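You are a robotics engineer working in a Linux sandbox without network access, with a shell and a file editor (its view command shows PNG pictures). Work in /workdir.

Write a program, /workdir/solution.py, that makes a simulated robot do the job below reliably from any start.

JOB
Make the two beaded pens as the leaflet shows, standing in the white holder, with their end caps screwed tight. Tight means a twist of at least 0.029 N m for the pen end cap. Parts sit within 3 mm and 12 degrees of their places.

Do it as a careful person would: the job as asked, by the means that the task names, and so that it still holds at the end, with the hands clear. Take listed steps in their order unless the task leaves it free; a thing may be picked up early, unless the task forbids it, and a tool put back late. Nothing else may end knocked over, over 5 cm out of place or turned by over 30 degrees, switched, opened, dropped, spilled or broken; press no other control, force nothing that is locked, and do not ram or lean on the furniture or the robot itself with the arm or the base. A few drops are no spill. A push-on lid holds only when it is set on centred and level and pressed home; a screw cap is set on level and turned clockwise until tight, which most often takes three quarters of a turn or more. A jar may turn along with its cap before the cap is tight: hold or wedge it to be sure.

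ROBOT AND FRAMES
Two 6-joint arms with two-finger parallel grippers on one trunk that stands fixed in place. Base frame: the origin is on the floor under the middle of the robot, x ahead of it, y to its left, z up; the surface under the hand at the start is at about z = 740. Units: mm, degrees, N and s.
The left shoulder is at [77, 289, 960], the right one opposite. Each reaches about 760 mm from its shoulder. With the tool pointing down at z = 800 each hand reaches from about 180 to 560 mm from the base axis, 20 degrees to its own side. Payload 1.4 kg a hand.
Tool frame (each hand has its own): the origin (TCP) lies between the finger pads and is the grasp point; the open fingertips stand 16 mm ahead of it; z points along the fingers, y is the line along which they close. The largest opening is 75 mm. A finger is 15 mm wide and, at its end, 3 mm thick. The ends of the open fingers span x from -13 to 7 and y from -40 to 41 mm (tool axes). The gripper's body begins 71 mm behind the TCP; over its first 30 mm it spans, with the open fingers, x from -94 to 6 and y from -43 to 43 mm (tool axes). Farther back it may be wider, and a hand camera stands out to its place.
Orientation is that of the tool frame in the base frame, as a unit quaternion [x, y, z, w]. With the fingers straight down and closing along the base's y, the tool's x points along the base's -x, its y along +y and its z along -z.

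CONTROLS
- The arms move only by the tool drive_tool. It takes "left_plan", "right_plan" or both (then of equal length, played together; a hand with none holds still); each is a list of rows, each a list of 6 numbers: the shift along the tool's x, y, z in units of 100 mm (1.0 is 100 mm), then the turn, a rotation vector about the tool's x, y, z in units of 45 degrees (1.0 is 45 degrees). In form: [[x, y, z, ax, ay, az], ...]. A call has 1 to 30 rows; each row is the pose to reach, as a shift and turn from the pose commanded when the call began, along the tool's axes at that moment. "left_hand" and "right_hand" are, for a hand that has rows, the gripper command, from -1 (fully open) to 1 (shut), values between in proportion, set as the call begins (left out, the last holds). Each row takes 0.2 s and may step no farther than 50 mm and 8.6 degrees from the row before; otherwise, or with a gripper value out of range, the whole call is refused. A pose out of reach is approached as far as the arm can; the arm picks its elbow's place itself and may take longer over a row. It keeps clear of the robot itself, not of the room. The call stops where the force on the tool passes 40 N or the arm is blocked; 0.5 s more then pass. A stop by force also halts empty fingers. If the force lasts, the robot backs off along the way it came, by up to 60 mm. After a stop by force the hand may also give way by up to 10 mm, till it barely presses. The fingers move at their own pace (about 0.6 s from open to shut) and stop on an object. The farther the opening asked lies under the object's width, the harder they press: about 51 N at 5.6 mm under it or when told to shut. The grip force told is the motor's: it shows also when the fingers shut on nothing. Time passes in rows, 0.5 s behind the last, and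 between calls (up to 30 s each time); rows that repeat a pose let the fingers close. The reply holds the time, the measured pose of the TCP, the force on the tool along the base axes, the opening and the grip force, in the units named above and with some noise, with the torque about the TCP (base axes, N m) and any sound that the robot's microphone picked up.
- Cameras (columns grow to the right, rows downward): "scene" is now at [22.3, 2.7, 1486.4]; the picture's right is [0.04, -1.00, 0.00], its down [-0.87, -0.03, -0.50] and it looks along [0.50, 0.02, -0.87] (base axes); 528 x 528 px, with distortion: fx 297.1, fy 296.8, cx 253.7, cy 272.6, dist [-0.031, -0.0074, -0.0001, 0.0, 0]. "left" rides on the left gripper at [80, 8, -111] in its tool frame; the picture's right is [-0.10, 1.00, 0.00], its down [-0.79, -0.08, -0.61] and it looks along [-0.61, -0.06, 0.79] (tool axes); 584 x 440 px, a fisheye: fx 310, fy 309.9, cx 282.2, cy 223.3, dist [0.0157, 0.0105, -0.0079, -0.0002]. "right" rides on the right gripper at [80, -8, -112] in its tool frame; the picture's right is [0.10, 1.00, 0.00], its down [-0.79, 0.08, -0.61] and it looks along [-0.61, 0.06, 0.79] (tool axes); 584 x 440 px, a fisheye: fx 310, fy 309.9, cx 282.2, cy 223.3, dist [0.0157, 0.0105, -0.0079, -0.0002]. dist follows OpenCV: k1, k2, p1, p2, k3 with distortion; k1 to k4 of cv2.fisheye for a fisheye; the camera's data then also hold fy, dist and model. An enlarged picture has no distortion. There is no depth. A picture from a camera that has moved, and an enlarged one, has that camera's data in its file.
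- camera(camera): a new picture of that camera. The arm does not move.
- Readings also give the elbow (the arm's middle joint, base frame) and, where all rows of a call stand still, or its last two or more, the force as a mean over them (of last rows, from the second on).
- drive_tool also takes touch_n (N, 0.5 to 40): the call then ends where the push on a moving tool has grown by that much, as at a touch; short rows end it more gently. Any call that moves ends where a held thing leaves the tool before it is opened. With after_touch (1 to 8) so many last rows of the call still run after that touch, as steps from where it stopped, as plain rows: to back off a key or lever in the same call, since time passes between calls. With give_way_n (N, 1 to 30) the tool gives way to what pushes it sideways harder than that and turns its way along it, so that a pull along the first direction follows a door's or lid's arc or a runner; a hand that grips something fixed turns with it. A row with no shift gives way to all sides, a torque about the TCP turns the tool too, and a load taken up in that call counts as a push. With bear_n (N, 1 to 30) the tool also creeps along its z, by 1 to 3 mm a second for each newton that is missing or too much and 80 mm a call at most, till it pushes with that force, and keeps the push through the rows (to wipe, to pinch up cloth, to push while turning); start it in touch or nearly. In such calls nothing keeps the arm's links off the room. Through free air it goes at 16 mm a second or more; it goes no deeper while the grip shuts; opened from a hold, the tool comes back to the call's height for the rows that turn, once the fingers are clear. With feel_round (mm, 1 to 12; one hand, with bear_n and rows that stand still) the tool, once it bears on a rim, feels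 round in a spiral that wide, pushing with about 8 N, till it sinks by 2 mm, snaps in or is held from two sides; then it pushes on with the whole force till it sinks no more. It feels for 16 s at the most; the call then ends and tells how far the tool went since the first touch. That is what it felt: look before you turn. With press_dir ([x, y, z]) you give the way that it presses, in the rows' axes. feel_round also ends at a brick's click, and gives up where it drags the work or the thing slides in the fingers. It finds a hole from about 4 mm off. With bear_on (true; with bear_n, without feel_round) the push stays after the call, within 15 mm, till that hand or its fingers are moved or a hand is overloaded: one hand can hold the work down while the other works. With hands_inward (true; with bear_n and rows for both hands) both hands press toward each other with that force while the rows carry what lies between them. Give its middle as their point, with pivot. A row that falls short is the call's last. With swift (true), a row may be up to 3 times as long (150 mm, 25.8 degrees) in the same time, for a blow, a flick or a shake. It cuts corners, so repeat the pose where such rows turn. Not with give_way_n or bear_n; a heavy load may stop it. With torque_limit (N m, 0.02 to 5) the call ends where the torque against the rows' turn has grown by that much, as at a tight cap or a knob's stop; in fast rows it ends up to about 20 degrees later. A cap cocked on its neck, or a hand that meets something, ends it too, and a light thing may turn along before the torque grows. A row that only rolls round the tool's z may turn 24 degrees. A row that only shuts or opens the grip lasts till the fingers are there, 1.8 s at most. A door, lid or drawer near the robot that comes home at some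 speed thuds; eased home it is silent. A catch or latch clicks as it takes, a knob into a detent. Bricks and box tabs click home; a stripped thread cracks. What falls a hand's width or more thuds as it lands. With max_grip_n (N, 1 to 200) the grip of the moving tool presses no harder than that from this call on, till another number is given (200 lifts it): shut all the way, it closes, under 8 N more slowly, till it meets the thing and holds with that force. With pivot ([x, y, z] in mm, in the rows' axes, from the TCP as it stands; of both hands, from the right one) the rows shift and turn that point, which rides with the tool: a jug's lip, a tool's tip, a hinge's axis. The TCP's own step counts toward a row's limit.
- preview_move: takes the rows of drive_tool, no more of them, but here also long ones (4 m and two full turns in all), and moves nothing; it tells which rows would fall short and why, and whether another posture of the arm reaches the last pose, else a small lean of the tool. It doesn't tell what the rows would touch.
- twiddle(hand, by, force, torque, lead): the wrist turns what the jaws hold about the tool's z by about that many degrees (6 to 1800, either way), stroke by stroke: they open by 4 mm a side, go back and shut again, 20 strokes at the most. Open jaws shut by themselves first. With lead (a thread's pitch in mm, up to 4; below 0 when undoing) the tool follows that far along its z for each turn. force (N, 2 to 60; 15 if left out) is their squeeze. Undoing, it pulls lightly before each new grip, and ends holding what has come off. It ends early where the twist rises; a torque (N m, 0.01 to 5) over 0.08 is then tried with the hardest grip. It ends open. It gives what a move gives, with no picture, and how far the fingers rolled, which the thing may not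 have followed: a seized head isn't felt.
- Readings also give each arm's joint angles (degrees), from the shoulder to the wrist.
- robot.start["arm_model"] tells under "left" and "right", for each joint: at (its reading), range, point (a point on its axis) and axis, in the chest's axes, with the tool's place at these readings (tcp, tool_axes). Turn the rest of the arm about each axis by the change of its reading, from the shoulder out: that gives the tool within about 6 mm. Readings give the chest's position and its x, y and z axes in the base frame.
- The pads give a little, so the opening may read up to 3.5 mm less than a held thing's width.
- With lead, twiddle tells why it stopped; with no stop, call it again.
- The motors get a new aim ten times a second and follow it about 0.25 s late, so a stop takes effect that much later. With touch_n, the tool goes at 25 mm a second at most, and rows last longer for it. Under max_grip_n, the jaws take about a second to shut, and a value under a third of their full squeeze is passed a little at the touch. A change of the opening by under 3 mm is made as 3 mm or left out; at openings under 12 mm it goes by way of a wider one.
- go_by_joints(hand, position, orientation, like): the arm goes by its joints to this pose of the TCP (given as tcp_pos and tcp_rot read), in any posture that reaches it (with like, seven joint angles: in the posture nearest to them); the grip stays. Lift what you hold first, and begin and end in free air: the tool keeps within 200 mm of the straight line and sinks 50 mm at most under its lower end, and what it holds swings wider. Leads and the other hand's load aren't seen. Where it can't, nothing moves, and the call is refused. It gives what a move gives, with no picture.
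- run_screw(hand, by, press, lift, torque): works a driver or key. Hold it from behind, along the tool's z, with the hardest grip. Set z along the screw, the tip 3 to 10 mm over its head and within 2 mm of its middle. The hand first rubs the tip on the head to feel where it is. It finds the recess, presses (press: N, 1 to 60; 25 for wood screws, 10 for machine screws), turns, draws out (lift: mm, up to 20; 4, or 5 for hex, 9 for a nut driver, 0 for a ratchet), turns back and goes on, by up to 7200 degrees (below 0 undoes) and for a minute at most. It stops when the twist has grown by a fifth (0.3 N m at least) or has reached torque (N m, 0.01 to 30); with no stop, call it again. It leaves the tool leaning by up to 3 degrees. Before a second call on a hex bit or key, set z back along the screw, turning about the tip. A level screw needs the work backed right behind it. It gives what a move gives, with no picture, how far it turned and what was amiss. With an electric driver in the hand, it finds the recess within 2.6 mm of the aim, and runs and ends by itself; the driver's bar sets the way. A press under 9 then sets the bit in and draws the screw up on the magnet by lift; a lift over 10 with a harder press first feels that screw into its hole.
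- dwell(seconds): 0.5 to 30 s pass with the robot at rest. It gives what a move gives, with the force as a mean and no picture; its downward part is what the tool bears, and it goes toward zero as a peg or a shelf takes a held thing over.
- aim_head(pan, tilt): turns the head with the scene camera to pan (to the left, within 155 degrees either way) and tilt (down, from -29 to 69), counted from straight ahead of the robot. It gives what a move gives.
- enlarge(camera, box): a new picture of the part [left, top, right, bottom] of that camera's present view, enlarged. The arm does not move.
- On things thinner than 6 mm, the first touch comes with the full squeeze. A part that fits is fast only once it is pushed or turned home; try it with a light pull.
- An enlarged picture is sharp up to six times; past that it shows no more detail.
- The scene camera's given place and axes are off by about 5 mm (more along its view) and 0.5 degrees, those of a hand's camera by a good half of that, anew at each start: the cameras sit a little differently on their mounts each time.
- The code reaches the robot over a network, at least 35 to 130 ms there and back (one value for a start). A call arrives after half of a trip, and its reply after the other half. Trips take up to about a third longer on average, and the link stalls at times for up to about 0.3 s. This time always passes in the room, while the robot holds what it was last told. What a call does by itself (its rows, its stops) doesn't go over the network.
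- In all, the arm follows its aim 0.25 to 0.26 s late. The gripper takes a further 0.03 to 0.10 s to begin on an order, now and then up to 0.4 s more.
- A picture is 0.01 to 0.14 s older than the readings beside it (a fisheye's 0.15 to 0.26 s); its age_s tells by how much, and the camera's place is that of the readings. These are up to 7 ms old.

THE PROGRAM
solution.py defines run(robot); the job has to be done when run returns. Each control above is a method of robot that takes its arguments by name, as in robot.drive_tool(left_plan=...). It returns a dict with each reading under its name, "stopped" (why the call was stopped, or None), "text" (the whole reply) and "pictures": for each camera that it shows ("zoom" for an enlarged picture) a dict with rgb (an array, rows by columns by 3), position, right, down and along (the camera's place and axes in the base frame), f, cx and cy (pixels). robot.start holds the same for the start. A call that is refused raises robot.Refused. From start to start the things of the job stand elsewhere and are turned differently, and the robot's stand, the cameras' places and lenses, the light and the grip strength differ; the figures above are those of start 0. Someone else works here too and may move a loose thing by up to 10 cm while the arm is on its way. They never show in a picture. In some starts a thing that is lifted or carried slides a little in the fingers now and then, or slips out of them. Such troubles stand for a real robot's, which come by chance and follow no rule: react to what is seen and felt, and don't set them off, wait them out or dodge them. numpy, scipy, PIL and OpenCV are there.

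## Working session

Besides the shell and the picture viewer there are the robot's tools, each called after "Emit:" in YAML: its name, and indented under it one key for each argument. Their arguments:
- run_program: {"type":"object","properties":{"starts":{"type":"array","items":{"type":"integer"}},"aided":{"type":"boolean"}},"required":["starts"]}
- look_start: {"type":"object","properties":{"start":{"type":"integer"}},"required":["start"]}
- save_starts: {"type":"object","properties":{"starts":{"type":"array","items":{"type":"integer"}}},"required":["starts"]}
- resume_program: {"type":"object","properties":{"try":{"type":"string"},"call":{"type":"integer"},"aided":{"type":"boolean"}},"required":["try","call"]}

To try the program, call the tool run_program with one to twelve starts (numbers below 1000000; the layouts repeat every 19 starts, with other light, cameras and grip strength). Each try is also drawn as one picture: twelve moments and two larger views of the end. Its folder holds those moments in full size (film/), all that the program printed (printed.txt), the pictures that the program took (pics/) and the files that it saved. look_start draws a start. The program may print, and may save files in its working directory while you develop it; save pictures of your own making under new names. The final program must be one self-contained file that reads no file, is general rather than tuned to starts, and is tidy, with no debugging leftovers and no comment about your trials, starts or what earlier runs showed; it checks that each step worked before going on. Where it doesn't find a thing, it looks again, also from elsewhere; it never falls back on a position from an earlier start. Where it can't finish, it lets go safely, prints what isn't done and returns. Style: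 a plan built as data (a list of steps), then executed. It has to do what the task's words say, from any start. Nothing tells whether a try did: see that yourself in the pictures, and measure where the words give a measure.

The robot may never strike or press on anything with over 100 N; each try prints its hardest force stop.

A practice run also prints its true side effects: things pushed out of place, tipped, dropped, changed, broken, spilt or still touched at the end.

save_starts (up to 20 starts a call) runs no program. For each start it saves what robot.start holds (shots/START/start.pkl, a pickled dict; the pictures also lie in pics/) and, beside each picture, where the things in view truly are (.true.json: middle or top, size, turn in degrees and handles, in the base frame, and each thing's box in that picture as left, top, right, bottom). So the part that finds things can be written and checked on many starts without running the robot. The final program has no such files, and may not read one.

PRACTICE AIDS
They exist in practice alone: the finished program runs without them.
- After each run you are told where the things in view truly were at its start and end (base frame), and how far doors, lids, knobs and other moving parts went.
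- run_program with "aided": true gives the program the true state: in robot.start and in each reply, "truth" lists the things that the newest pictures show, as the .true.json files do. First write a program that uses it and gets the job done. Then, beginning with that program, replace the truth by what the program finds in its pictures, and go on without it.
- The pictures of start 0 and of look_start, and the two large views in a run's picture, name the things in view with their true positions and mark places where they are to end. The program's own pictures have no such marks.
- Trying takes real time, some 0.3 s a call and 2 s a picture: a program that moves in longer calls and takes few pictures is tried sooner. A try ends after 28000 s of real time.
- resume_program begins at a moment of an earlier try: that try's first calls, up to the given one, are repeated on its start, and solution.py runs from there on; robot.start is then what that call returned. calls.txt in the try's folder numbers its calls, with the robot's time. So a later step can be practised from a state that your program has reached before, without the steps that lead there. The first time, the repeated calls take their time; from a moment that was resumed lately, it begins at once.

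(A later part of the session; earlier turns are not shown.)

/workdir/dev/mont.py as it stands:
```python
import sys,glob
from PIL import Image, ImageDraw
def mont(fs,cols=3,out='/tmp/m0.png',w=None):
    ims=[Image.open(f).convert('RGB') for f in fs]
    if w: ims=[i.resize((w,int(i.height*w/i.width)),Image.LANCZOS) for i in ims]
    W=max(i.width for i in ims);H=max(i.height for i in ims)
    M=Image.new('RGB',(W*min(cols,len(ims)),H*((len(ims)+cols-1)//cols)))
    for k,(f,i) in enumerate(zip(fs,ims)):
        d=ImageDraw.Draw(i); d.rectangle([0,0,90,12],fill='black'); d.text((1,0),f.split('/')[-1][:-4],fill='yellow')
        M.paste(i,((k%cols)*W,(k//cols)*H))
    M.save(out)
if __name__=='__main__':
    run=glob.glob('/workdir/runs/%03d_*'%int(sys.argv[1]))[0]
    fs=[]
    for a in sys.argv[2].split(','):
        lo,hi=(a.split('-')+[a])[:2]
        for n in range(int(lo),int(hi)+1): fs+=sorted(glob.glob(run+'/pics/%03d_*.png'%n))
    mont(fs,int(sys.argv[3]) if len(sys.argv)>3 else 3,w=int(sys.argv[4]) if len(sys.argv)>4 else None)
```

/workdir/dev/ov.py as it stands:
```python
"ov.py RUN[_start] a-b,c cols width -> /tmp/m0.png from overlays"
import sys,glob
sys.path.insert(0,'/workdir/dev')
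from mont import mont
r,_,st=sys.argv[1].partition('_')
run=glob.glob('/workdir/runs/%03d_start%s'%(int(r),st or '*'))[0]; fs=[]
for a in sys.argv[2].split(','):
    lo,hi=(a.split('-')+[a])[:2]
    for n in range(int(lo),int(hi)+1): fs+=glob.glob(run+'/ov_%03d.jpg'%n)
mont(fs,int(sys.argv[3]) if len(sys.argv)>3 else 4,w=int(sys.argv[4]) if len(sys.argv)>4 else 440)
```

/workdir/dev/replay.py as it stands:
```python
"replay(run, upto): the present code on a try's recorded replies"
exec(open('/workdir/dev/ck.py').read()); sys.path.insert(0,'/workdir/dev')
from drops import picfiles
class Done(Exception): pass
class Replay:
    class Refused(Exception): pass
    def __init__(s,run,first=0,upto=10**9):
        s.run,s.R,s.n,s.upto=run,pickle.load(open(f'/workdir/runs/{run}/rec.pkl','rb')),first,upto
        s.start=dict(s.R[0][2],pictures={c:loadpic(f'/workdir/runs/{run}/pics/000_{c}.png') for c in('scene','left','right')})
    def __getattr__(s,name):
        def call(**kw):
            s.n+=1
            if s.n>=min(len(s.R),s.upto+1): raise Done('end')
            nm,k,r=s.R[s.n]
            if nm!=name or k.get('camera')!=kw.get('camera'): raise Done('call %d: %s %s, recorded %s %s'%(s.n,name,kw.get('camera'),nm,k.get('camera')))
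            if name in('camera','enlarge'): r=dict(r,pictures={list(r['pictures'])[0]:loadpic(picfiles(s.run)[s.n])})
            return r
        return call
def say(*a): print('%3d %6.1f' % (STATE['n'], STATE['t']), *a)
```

```bash
cd /workdir; python3 dev/ov.py 36_157 77,78,82,83,88,89,92,93,96,97,102,103 4 400; ls /tmp/m*.png
```

```text
/tmp/m0.png
/tmp/m1.png
/tmp/m2.png
```

View /tmp/m0.png

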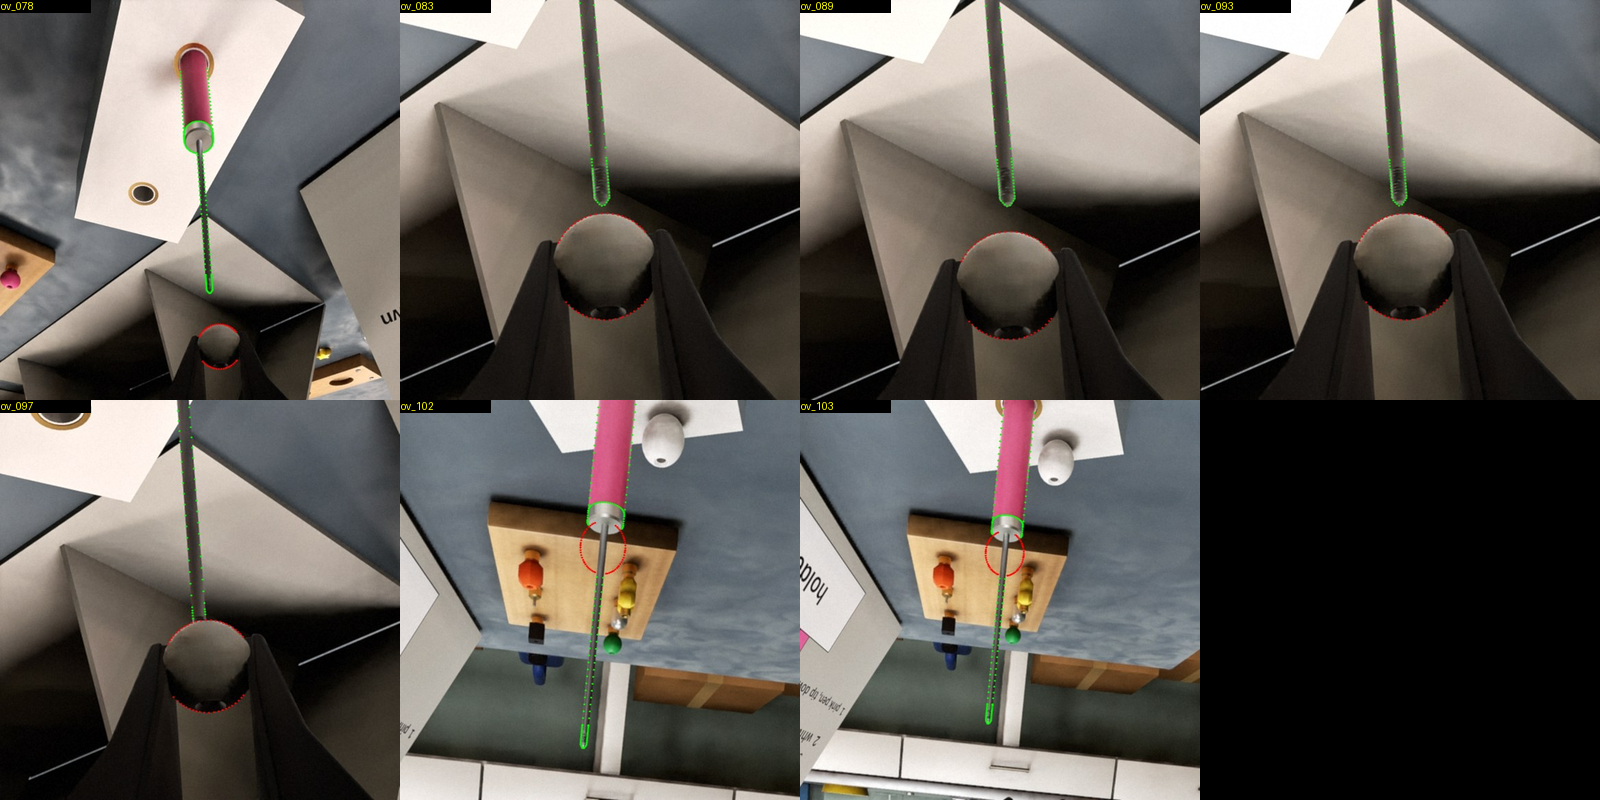

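```bash
cd /workdir; cat dev/rw.py; python3 dev/raw.py 36_157 77,82,88,92,96 3 528
```

```text
"rw.py RUN CK UPTO step-words(joined by /) calls -> replays a step and draws the fits of the watched pictures"
import sys; A=sys.argv[1:]
exec(open('/workdir/dev/replay.py').read())
run,ck,upto,step,calls=A[0],int(A[1]),int(A[2]),A[3].split('/'),[int(x) for x in A[4].split(',')]
m=load(run,ck); W=m.world; R=Replay(run,ck,upto); STATE['n']=ck; m.robot=Recorder(R); ims={}
_p=Rig.picture
def picture(s,*a,**k):
    v=_p(s,*a,**k); v.n=R.n; return v
Rig.picture=picture
_f=World.fit
def fit(W,v,name,*a,**k):
    r=_f(W,v,name,*a,**k)
    if v.n in calls:
        rgb=v.rgb; v.rgb=rgb**.6; im=overlay(W,v,v.names); v.rgb=rgb
        im=cv2.resize(im,(600,600*im.shape[0]//im.shape[1]),interpolation=cv2.INTER_AREA); cv2.putText(im,str(v.n),(3,14),0,.5,(255,255,0),1); ims[v.n]=np.pad(im,((0,600-im.shape[0]),(0,0),(0,0)))
    return r
World.fit=fit
try: getattr(m,step[0])(*step[1:])
except (Done,Trouble) as e: print('END',e)
L=[ims[k] for k in sorted(ims)]; L+=[L[0]*0]*(-len(L)%3); cv2.imwrite('/tmp/m0.png',np.vstack([np.hstack(L[i:i+3]) for i in range(0,len(L),3)])[:,:,::-1])
```

View /tmp/m0.png

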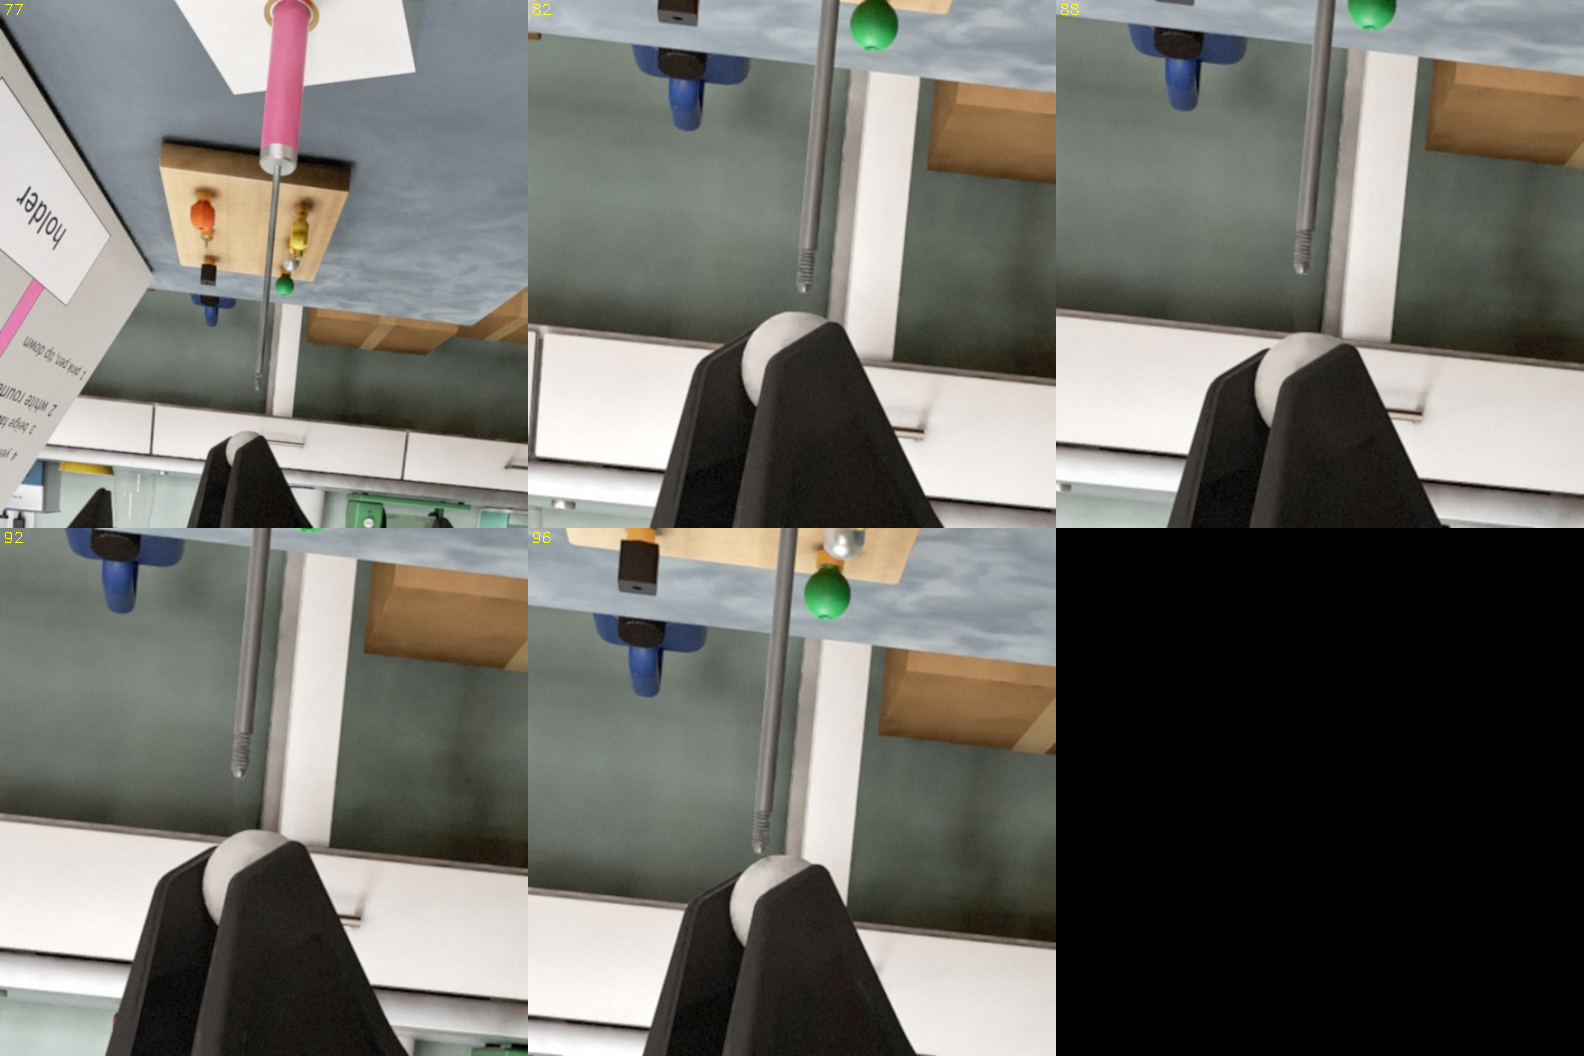

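```bash
cd /workdir; ls runs/036_start157/ck_*; python3 dev/rw.py 036_start157 62 103 "thread/white round/pink pen" 77,82,88,92,96 | tail -2
```

```text
runs/036_start157/ck_009.pkl
runs/036_start157/ck_013.pkl
runs/036_start157/ck_020.pkl
runs/036_start157/ck_062.pkl
runs/036_start157/ck_289.pkl
runs/036_start157/ck_292.pkl
103  129.6 TROUBLE the white round is not where it was
END the white round is not where it was
```

View /tmp/m0.png

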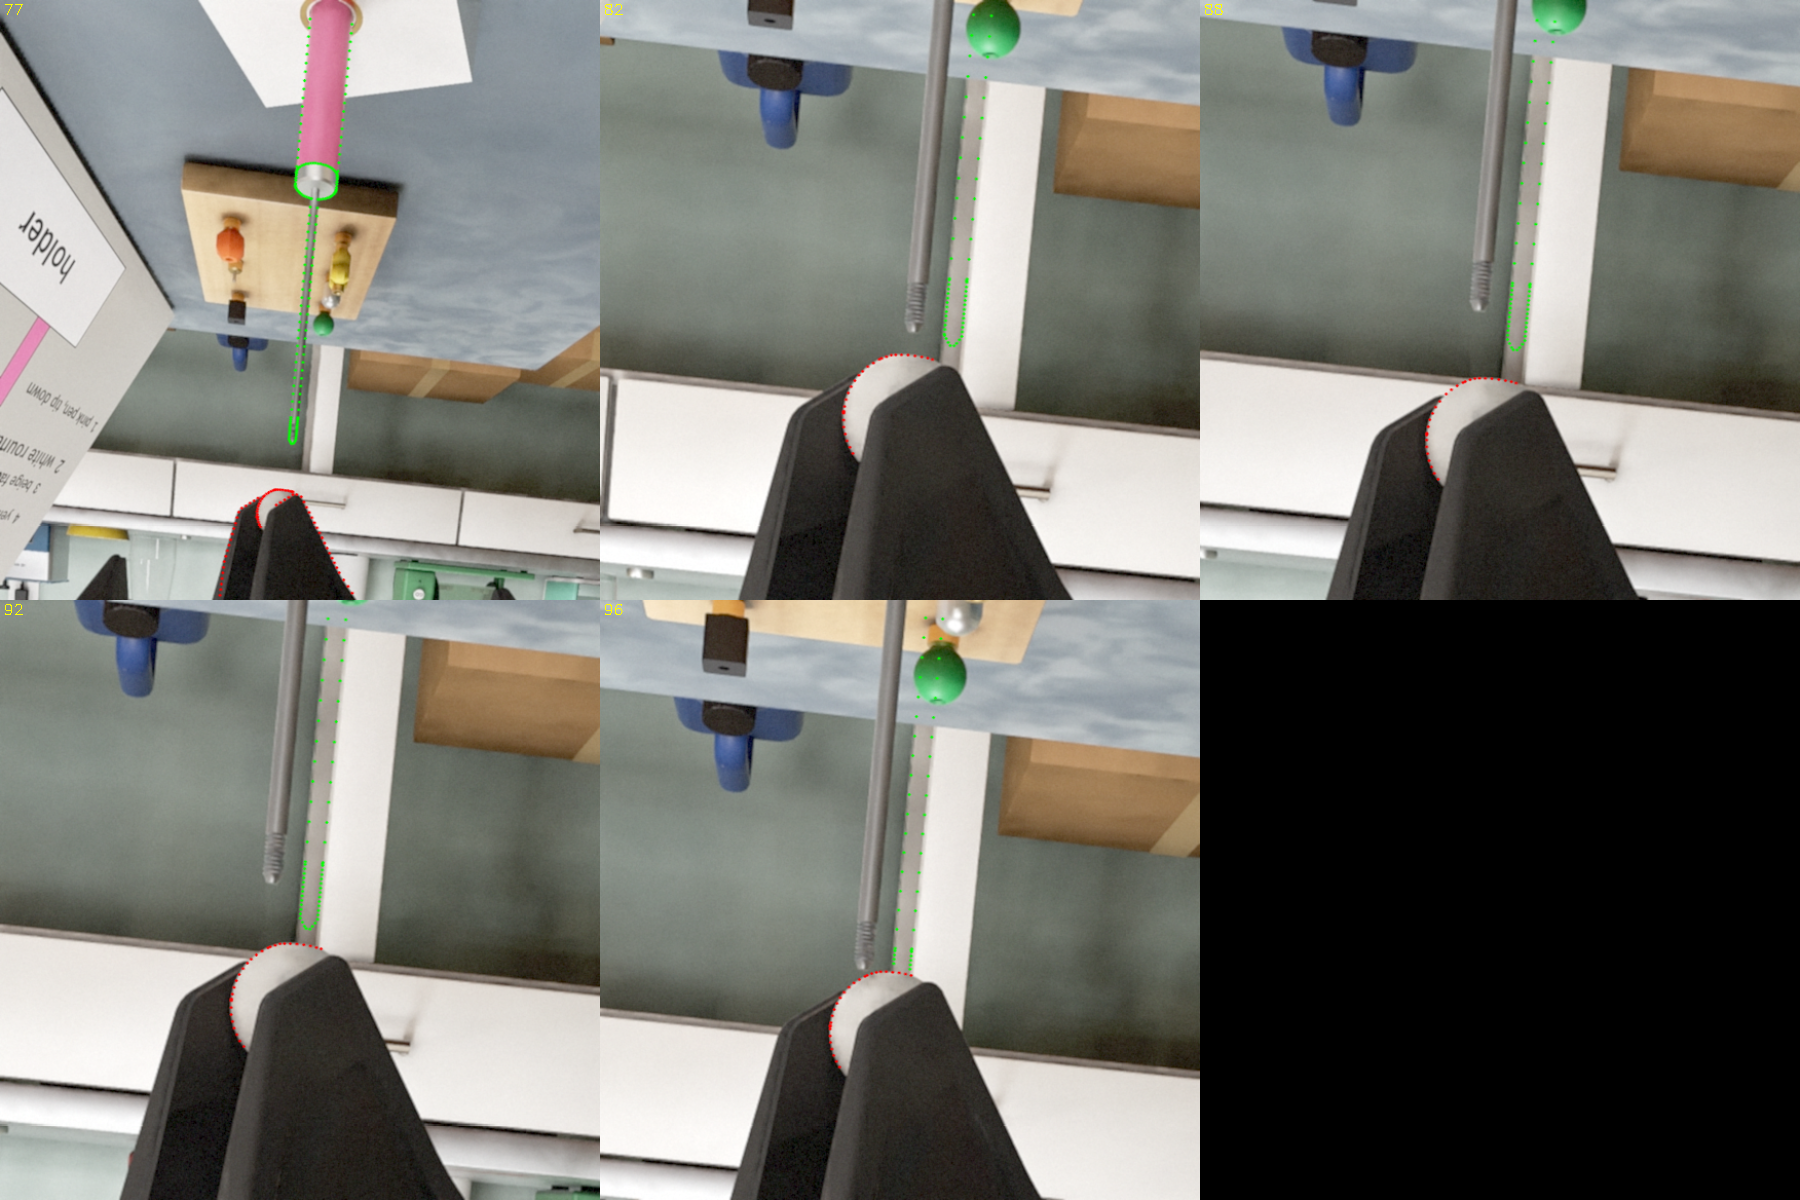

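```bash
cd /workdir; cat src/p3_vision.py; cat src/p2_models.py; cat dev/replay.py
```

```text
# ---------------------------------------------------------------- pictures

HUES = {  # paint: hue, its spread, least saturation
    "wood": (37, 16, 0.12), "pink": (333, 22, 0.18), "teal": (175, 17, 0.35),
    "purple": (277, 24, 0.3), "blue": (216, 18, 0.33), "green": (135, 28, 0.3),
    "yellow": (46, 16, 0.62), "orange": (14, 12, 0.55), "red": (0, 13, 0.55),
}


def sample(image, px):
    """The image's values at pixel places of shape (rows, columns, 2)."""
    return cv2.remap(image, np.float32(px), None, cv2.INTER_LINEAR, borderMode=cv2.BORDER_REPLICATE)


class View:
    """A picture with its lens. Points are given in the camera's axes."""

    def __init__(self, camera, picture):
        self.camera = camera
        self.rgb = np.float32(picture["rgb"]) / 255
        self.size = np.array(self.rgb.shape[1::-1])
        axes = np.c_[picture["right"], picture["down"], picture["along"]]
        self.read_pose = frame(picture["position"], Rotation.from_matrix(axes).as_matrix())
        self.focal = np.array([picture["f"], picture.get("fy", picture["f"])])
        self.centre = np.array([picture["cx"], picture["cy"]])
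        self.lens, self.dist = picture.get("model"), picture.get("dist")
        self.hsv = cv2.cvtColor(cv2.GaussianBlur(self.rgb, (0, 0), 0.7), cv2.COLOR_RGB2HSV)
        self.maps = {}
        slopes = np.gradient(cv2.GaussianBlur(self.rgb, (0, 0), 1), axis=(0, 1))
        self.grain = np.clip(np.median(np.linalg.norm(slopes, axis=(0, 3))), 0.002, 0.007)

    def pixels(self, points):
        r = np.hypot(points[..., 0], points[..., 1]) + 1e-9
        angle, k = np.arctan2(r, points[..., 2]), self.dist
        if self.lens == "fisheye":
            q = np.minimum(angle, 1.3) ** 2
            bent = angle * (1 + q * (k[0] + q * (k[1] + q * (k[2] + q * k[3]))))
        else:
            bent = np.tan(np.minimum(angle, 1.5))
            if self.lens:
                q = np.minimum(bent, 1.6) ** 2
                bent = bent * (1 + q * (k[0] + q * k[1]))
        return self.centre + self.focal * points[..., :2] * (bent / r)[..., None]

    def shows(self, px, border=4):
        return ((px > border) & (px < self.size - 1 - border)).all(-1)

    def likeness(self, paint):
        """How much each pixel looks like the paint, 0 to 1; all colours for a plain outline."""
        if paint not in self.maps:
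            hue, sat, val = np.moveaxis(self.hsv, 2, 0)
            if paint in HUES:
                middle, spread, least = HUES[paint]
                like = (np.clip(2 - 1.5 * np.abs(wrap(hue - middle)) / spread, 0, 1)
                        * np.clip((sat - least) / 0.14 + 0.3, 0, 1) * np.clip(val / 0.08 - 0.7, 0, 1))
                if paint == "wood":
                    like = like * np.clip(1.6 * val - 0.2, 0, 2)
            elif paint == "white":
                like = np.clip(2.2 * self.rgb.min(2) - 0.4, 0, 2)
            elif paint == "dark":
                like = np.clip(1.3 - 2.6 * self.rgb.min(2), -1, 2)
            elif paint == "black":
                like = np.clip(1.5 - 4 * val, 0, 1)
            elif paint == "edge":
                slopes = np.gradient(cv2.GaussianBlur(np.sqrt(self.rgb), (0, 0), 1), axis=(0, 1))
                like = cv2.GaussianBlur(np.tanh(np.linalg.norm(slopes, axis=(0, 3)) / 0.04), (0, 0), 2.5)
            else:
                like = self.rgb
            self.maps[paint] = np.float32(like)
        return self.maps[paint]

    def contrast(self, paint, px, normals, width):
        """How much outlines at these places look like the paint's edge, up to 1."""
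        key = (paint, width)
        if key not in self.maps:
            self.maps[key] = cv2.GaussianBlur(self.likeness(paint), (0, 0), width * 0.6)
        step = sample(self.maps[key], px - width * normals) - sample(self.maps[key], px + width * normals)
        if step.ndim == 3:
            return 0.7 * np.tanh(np.abs(step).sum(2) / 0.35) * self.shows(px, 0)
        return np.tanh(1.5 * step) * self.shows(px, 0)

    def edges(self, paint, px, normals, reach):
        """For each outline point, how far out the picture's edge lies, and how clear it is."""
        offsets = np.arange(-reach - 2, reach + 2.1, 0.5)
        across = px[:, None] + offsets[None, :, None] * normals[:, None]
        sideways = (normals[:, ::-1] * [1, -1])[:, None]

        def slope(image):
            strip = np.mean([sample(image, across + s * sideways) for s in (-1.5, 0, 1.5)], axis=0)
            return 2 * gaussian_filter1d(strip, 1.8, axis=1, order=1, mode="nearest")

        steep = np.linalg.norm(slope(self.rgb), axis=2)
        merit = np.sqrt(steep)
        if self.likeness(paint).ndim == 2:
            merit = merit * (0.3 + np.clip(-8 * slope(self.likeness(paint)), -0.25, 0.7))
        peak = (steep >= np.roll(steep, 1, 1)) & (steep >= np.roll(steep, -1, 1)) & (np.abs(offsets) <= reach)
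        merit = merit * peak * np.exp(-0.5 * (offsets / reach) ** 2)
        row, k = np.arange(len(px)), np.clip(merit.argmax(1), 1, len(offsets) - 2)
        before, top, after = steep[row, k - 1], steep[row, k], steep[row, k + 1]
        shift = np.clip(0.5 * (before - after) / np.minimum(before - 2 * top + after, -1e-9), -1, 1)
        clear = np.minimum((merit[row, k] - 0.04) / 0.1, top / self.grain / 4 - 0.5)
        return offsets[k] + 0.5 * shift, np.clip(clear, 0, 1)


class Outline:
    """The part of a model's outline that a view should show."""

    def __init__(self, view, pose, solids, screens):
        """pose: the model in the camera's axes; screens: what may hide it, in the camera's axes."""
        self.view = view
        eye = inverse(pose)[:3, 3]
        points, outward, paints = [np.zeros((0, 3))], [np.zeros((0, 3))], []
        for solid in (s for s in solids if s.paint):
            mm_per_px = np.linalg.norm(solid.middle - eye) / view.focal[0]
            rim, out = solid.rim(eye, max(2 * mm_per_px, solid.radius ** 0.7 / 5))
            keep = view.shows(view.pixels(carry(pose, rim)))
            for other in solids:
                if other is not solid:
                    keep &= ~other.covers(eye, rim, -0.1, behind=other.paint == solid.paint)
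            points.append(rim[keep])
            outward.append(out[keep])
            paints += [solid.paint] * keep.sum()
        points, outward = np.vstack(points), np.vstack(outward)
        keep = np.ones(len(points), bool)
        for solid in screens:
            keep &= ~solid.covers(np.zeros(3), carry(pose, points), 0.6)
        self.points, self.outward = points[keep], outward[keep]
        paints = np.array(paints)[keep]
        self.groups = [(paint, paints == paint) for paint in np.unique(paints)]

    def trace(self, pose):
        """Its pixels, their outward normals and how they move with the model's pose."""
        def pixels(points):
            return self.view.pixels(carry(pose, points))

        px = pixels(self.points)
        along = np.cross(self.outward, self.points - inverse(pose)[:3, 3])
        normals = unit(pixels(self.points + 0.05 * unit(along)) - px)[:, ::-1] * [1, -1]
        normals *= np.sign(((pixels(self.points + 0.05 * self.outward) - px) * normals).sum(1))[:, None]
        moves = [(pixels(carry(twist(0.02 * e), self.points)) - px) / 0.02 for e in np.eye(6)]
        return px, normals, np.stack(moves, axis=2)


def search(outline, pose, root, rng, painted):
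    """The deviation from the expected pose, within root's spread, that suits the paints or the plain edges best."""
    view, best, spread = outline.view, np.zeros((1, 6)), 1.4
    for count in (2400, 1200, 900, 600, 600, 600, 600):
        px, normals, moves = outline.trace(pose @ twist(root @ best[0]))
        moves = moves @ root
        scatter = spread * np.sqrt((np.einsum("nij,ni->nj", moves, normals) ** 2).sum(1).mean())
        width = next((w for w in (12, 8, 5, 3, 2) if w < scatter / 3.5), 1.4)
        guesses = best[rng.integers(len(best), size=count)] + spread * rng.standard_normal((count, 6))
        guesses[:len(best)] = best
        score = np.zeros(count)
        for paint, members in outline.groups:
            every = np.flatnonzero(members)[::1 + len(px) // 110]
            places = px[every] + ((guesses - best[0]) @ moves[every].reshape(-1, 6).T).reshape(count, -1, 2)
            score += view.contrast(paint if painted else None, places, normals[every], width).mean(1) * members.mean()
        best = guesses[np.argsort(0.004 * (guesses ** 2).sum(1) - score)[:24]]
        if scatter < 1.5:
            break
        spread *= 0.45
    return root @ best[0]


def register(view, pose, cov, solids, screens, rng, painted=True):
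    """Fit a model to a view, from an expected pose in the camera's axes and its covariance.

    Returns the deviation, the information that the view adds, and the share of the outline found.
    """
    delta = np.zeros(6)
    for reach in (None, 4.0, 2.5, 2.0):
        outline = Outline(view, pose @ twist(delta), solids, screens)
        if len(outline.points) < 10:
            return delta, np.zeros((6, 6)), 0.0
        if reach is None:
            delta = search(outline, pose, np.linalg.cholesky(cov), rng, painted)
            continue
        px, normals, moves = outline.trace(pose @ twist(delta))
        moves = np.einsum("nij,ni->nj", moves, normals)
        gaps, clear = np.zeros((2, len(px)))
        px_per_mm = view.focal[0] / np.linalg.norm(carry(pose, outline.points), axis=1).mean()
        slack = 0.5 + 0.1 * px_per_mm
        for paint, members in outline.groups:
            gaps[members], clear[members] = view.edges(paint, px[members], normals[members], reach * max(1, slack))
        swell = np.array([members * (0.25 + 0.07 * px_per_mm) for _, members in outline.groups]).T
        step, misfit = np.zeros(6), gaps / slack
        for _ in range(6):
            weight = np.diag(clear / (1 + misfit ** 2) / slack ** 2 * 2 / np.sqrt(len(px)))
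            bias = np.linalg.solve(np.eye(swell.shape[1]) + swell.T @ weight @ swell, swell.T @ weight)
            weight = weight - weight @ swell @ bias  # each paint's outline may be a little too wide or narrow
            info = moves.T @ weight @ moves
            step = np.linalg.solve(np.eye(6) + cov @ info, cov @ (moves.T @ weight @ gaps) - delta)
            misfit = gaps - moves @ step
            misfit = (misfit - swell @ bias @ misfit) / slack
        delta = untwist(twist(delta) @ twist(step))
    return delta, info, np.mean((np.abs(misfit) < 1.5) * np.minimum(1, 2 * clear))


# ---------------------------------------------------------------- what the things look like

TABLE = 740.0
PINS = [(x, y) for y in (-30, 30) for x in (-55, 0, 55)]
SEAT = 22.0         # a part's foot over the table, on its pin
HOLDER_TOP = 40.0
HOLES = (40.0, -40.0)
HOLE_FLOOR = 6.0
BARREL_TOP = 80.0   # along a pen, from its tip
ROD_TOP = 152.0
BARREL_WIDTH, ROD_WIDTH = 12.0, 2.1
CAP_SEAT = 147.0    # a cap's foot when it rests on the thread


def slab(x, y, height, paint):
    """A block of which only the top face is looked for."""
    return [block((-x, x), (-y, y), (height - 0.05, height), paint), block((-x, x), (-y, y), (0, height - 0.1))]


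def round_bead(paint):
    return [lathe([(np.sqrt(7.5 ** 2 - z * z), 7 + z) for z in 7 * np.sin(np.linspace(-1.4, 1.4, 13))], paint)]


def faceted_bead(paint, sides):
    return [lathe([(4.5, 0), (8.2, 4.1), (8.2, 9.9), (4.5, 14)], paint, sides, spin=90 + 180 / sides)]


def five_armed_bead(paint, arm, spin, height):
    """A flat, bevelled bead on a tube; arm holds the corners of one arm, pointing up from the middle."""
    corners = np.array([(x * k, y, z * k) for x, z in arm
                        for y, k in ((-4.8, 0.72), (-1.9, 1), (1.9, 1), (4.8, 0.72))])
    arms = [Solid(corners @ turn(y=spin + 72 * k).T + [0, 0, height], paint) for k in range(5)]
    return arms + [lathe([(3.45, 0), (3.45, 24)], "metal")]


STAR_ARM = [(0, -1), (3.6, 4.95), (0, 12.2), (-3.6, 4.95)]
PETAL = [(4.85 * np.cos(a), 7.15 + 4.85 * np.sin(a)) for a in np.arange(12) * np.pi / 6] + [(0, -1)]
CAP = [lathe([(5.6, 0), (6, 0.5), (6, 8), (5.2, 10.8), (3.2, 12.8), (0.5, 13.5)], "metal")]
CAPS = ("left cap", "right cap")


@dataclass
class Part:
    solids: list
    height: float
    width: float        # between the pads
    hold: float         # the height at which it is held
    faces: int = 0      # flat faces round it, which the pads have to meet; one of them looks along its y
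    spin: float = 0.0   # its turn on the board

    def across(self, grasp):
        """Its width between the pads of a tool at this pose in its axes."""
        return 22.5 if self.faces == 2 and abs(grasp[0, 1]) > 0.7 else self.width


PARTS = {
    "white round": Part(round_bead("metal"), 14, 15, 7),
    "pink round": Part(round_bead("pink"), 14, 15, 7),
    "purple round": Part(round_bead("purple"), 14, 15, 7),
    "green round": Part(round_bead("green"), 14, 15, 7),
    "beige faceted": Part(faceted_bead("metal", 6), 14, 15.5, 7, 6),
    "orange faceted": Part(faceted_bead("orange", 8), 14, 15.5, 7, 8, 22.5),
    "blue star": Part(five_armed_bead("blue", STAR_ARM, 0, 11.3), 24, 8, 11, 2),
    "yellow flower": Part(five_armed_bead("yellow", PETAL, -90, 12), 24, 8, 11, 2),
    **dict.fromkeys(CAPS, Part(CAP, 13.5, 12, 6.5)),
    "spare heart": Part([block((-11, 11), (-4, 4), (0, 24))], 24, 8, 12),
    "spare cube": Part([block((-6, 6), (-6, 6), (0, 12))], 12, 12, 6),
}
BOARDS = {  # what stands on each pin
    "left board": ["green round", "left cap", "yellow flower", "spare cube", "white round", "orange faceted"],
    "right board": ["blue star", "spare heart", "beige faceted", "pink round", "right cap", "purple round"],
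}
FURNITURE = [*BOARDS, "rest", "holder"]
BOARD = slab(80, 55, 15, "wood") + [lathe([(r, low), (r, high)], at=pin, sides=8) for pin in PINS
                                    for r, low, high in ((5.2, 15, SEAT), (2.2, SEAT, SEAT + 8))]
REST = slab(75, 40, 6, "wood") + [block((x - 3, x + 3), (-36, 36), (6, 18)) for x in (-55, 0)]
PENS_AT_REST = {name: frame((-73, y, 24), turn(y=90)) for name, y in (("pink pen", -22), ("teal pen", 22))}
HOLDER = slab(75, 35, HOLDER_TOP, "white") + [lathe([(9, HOLDER_TOP + 0.1), (9, HOLDER_TOP + 0.15)], "dark",
                                                    at=(x, 0)) for x in HOLES]


def pen(paint):
    return [lathe([(0.9, 0), (3.3, 4), (5.9, 12)], "metal"), lathe([(6, 12), (6, 76)], paint),
            lathe([(6, 76), (6, 79.4), (5.4, BARREL_TOP)], "metal"),
            lathe([(1.05, BARREL_TOP), (1.05, ROD_TOP - 7)], "metal", sides=12),
            lathe([(1.05, ROD_TOP - 7.5), (1.05, ROD_TOP - 1.1), (0.3, ROD_TOP)], "metal", sides=12)]


SHAPES = {**dict.fromkeys(BOARDS, BOARD), "rest": REST, "holder": HOLDER,
          **{name: pen(name.split()[0]) for name in PENS_AT_REST},
          **{name: part.solids for name, part in PARTS.items()}}
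SEATS = {  # on what each pen and part is at first, and its pose there
    **{name: (board, frame((*pin, SEAT), turn(z=PARTS[name].spin)))
       for board, names in BOARDS.items() for name, pin in zip(names, PINS)},
    **{name: ("rest", pose) for name, pose in PENS_AT_REST.items()},
}

GRASP = np.array([1.5, 0.0, 11.0])  # where a thing sits between the pads, in the tool's axes
FINGER = [(16, -4.2, 5.8, 1.9), (15, -4.9, 6.6, 2.3), (4, -15.2, 7.2, 3.8), (-12.3, -25.3, 8, 5.9),
          (-40, -54, 8, 17.3), (-57, -92, 8, 25), (-71, -94, 8, 30)]  # z, x from, x to, thickness


@functools.lru_cache(maxsize=64)
def fingers(opening, paint=None):
    """Both fingers and the gripper's body, in the tool's axes."""
    solids = [block((-94, 8), (-43, 43), (-101, -71))]
    for side in (-1, 1):
        rings = np.array([[(x, side * (opening / 2 + y), z) for x in (x0, x1) for y in (0, thick)]
                          for z, x0, x1, thick in FINGER])
        solids += [Solid(np.vstack(rings[:4]), paint), Solid(np.vstack([rings[3] + 0.5 * UP, rings[4]]), paint),
                   Solid(np.vstack([rings[4] + 0.5 * UP, *rings[5:]]))]
    return solids
"replay(run, upto): the present code on a try's recorded replies"
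exec(open('/workdir/dev/ck.py').read()); sys.path.insert(0,'/workdir/dev')
from drops import picfiles
class Done(Exception): pass
class Replay:
    class Refused(Exception): pass
    def __init__(s,run,first=0,upto=10**9):
        s.run,s.R,s.n,s.upto=run,pickle.load(open(f'/workdir/runs/{run}/rec.pkl','rb')),first,upto
        s.start=dict(s.R[0][2],pictures={c:loadpic(f'/workdir/runs/{run}/pics/000_{c}.png') for c in('scene','left','right')})
    def __getattr__(s,name):
        def call(**kw):
            s.n+=1
            if s.n>=min(len(s.R),s.upto+1): raise Done('end')
            nm,k,r=s.R[s.n]
            if nm!=name or k.get('camera')!=kw.get('camera'): raise Done('call %d: %s %s, recorded %s %s'%(s.n,name,kw.get('camera'),nm,k.get('camera')))
            if name in('camera','enlarge'): r=dict(r,pictures={list(r['pictures'])[0]:loadpic(picfiles(s.run)[s.n])})
            return r
        return call
def say(*a): print('%3d %6.1f' % (STATE['n'], STATE['t']), *a)
```

```bash
cd /workdir; ls runs/036_start147/ck_* | tr '\n' ' '; python3 dev/rw.py 036_start147 490 534 "thread/green round/teal pen" 509,510,513,514,518,519,524,528,529 | tail -1
```

```text
runs/036_start147/ck_009.pkl runs/036_start147/ck_013.pkl runs/036_start147/ck_020.pkl runs/036_start147/ck_051.pkl runs/036_start147/ck_077.pkl runs/036_start147/ck_112.pkl runs/036_start147/ck_150.pkl runs/036_start147/ck_187.pkl runs/036_start147/ck_229.pkl runs/036_start147/ck_366.pkl runs/036_start147/ck_395.pkl runs/036_start147/ck_430.pkl runs/036_start147/ck_462.pkl runs/036_start147/ck_490.pkl runs/036_start147/ck_657.pkl runs/036_start147/ck_660.pkl END the green round is not where it was
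```

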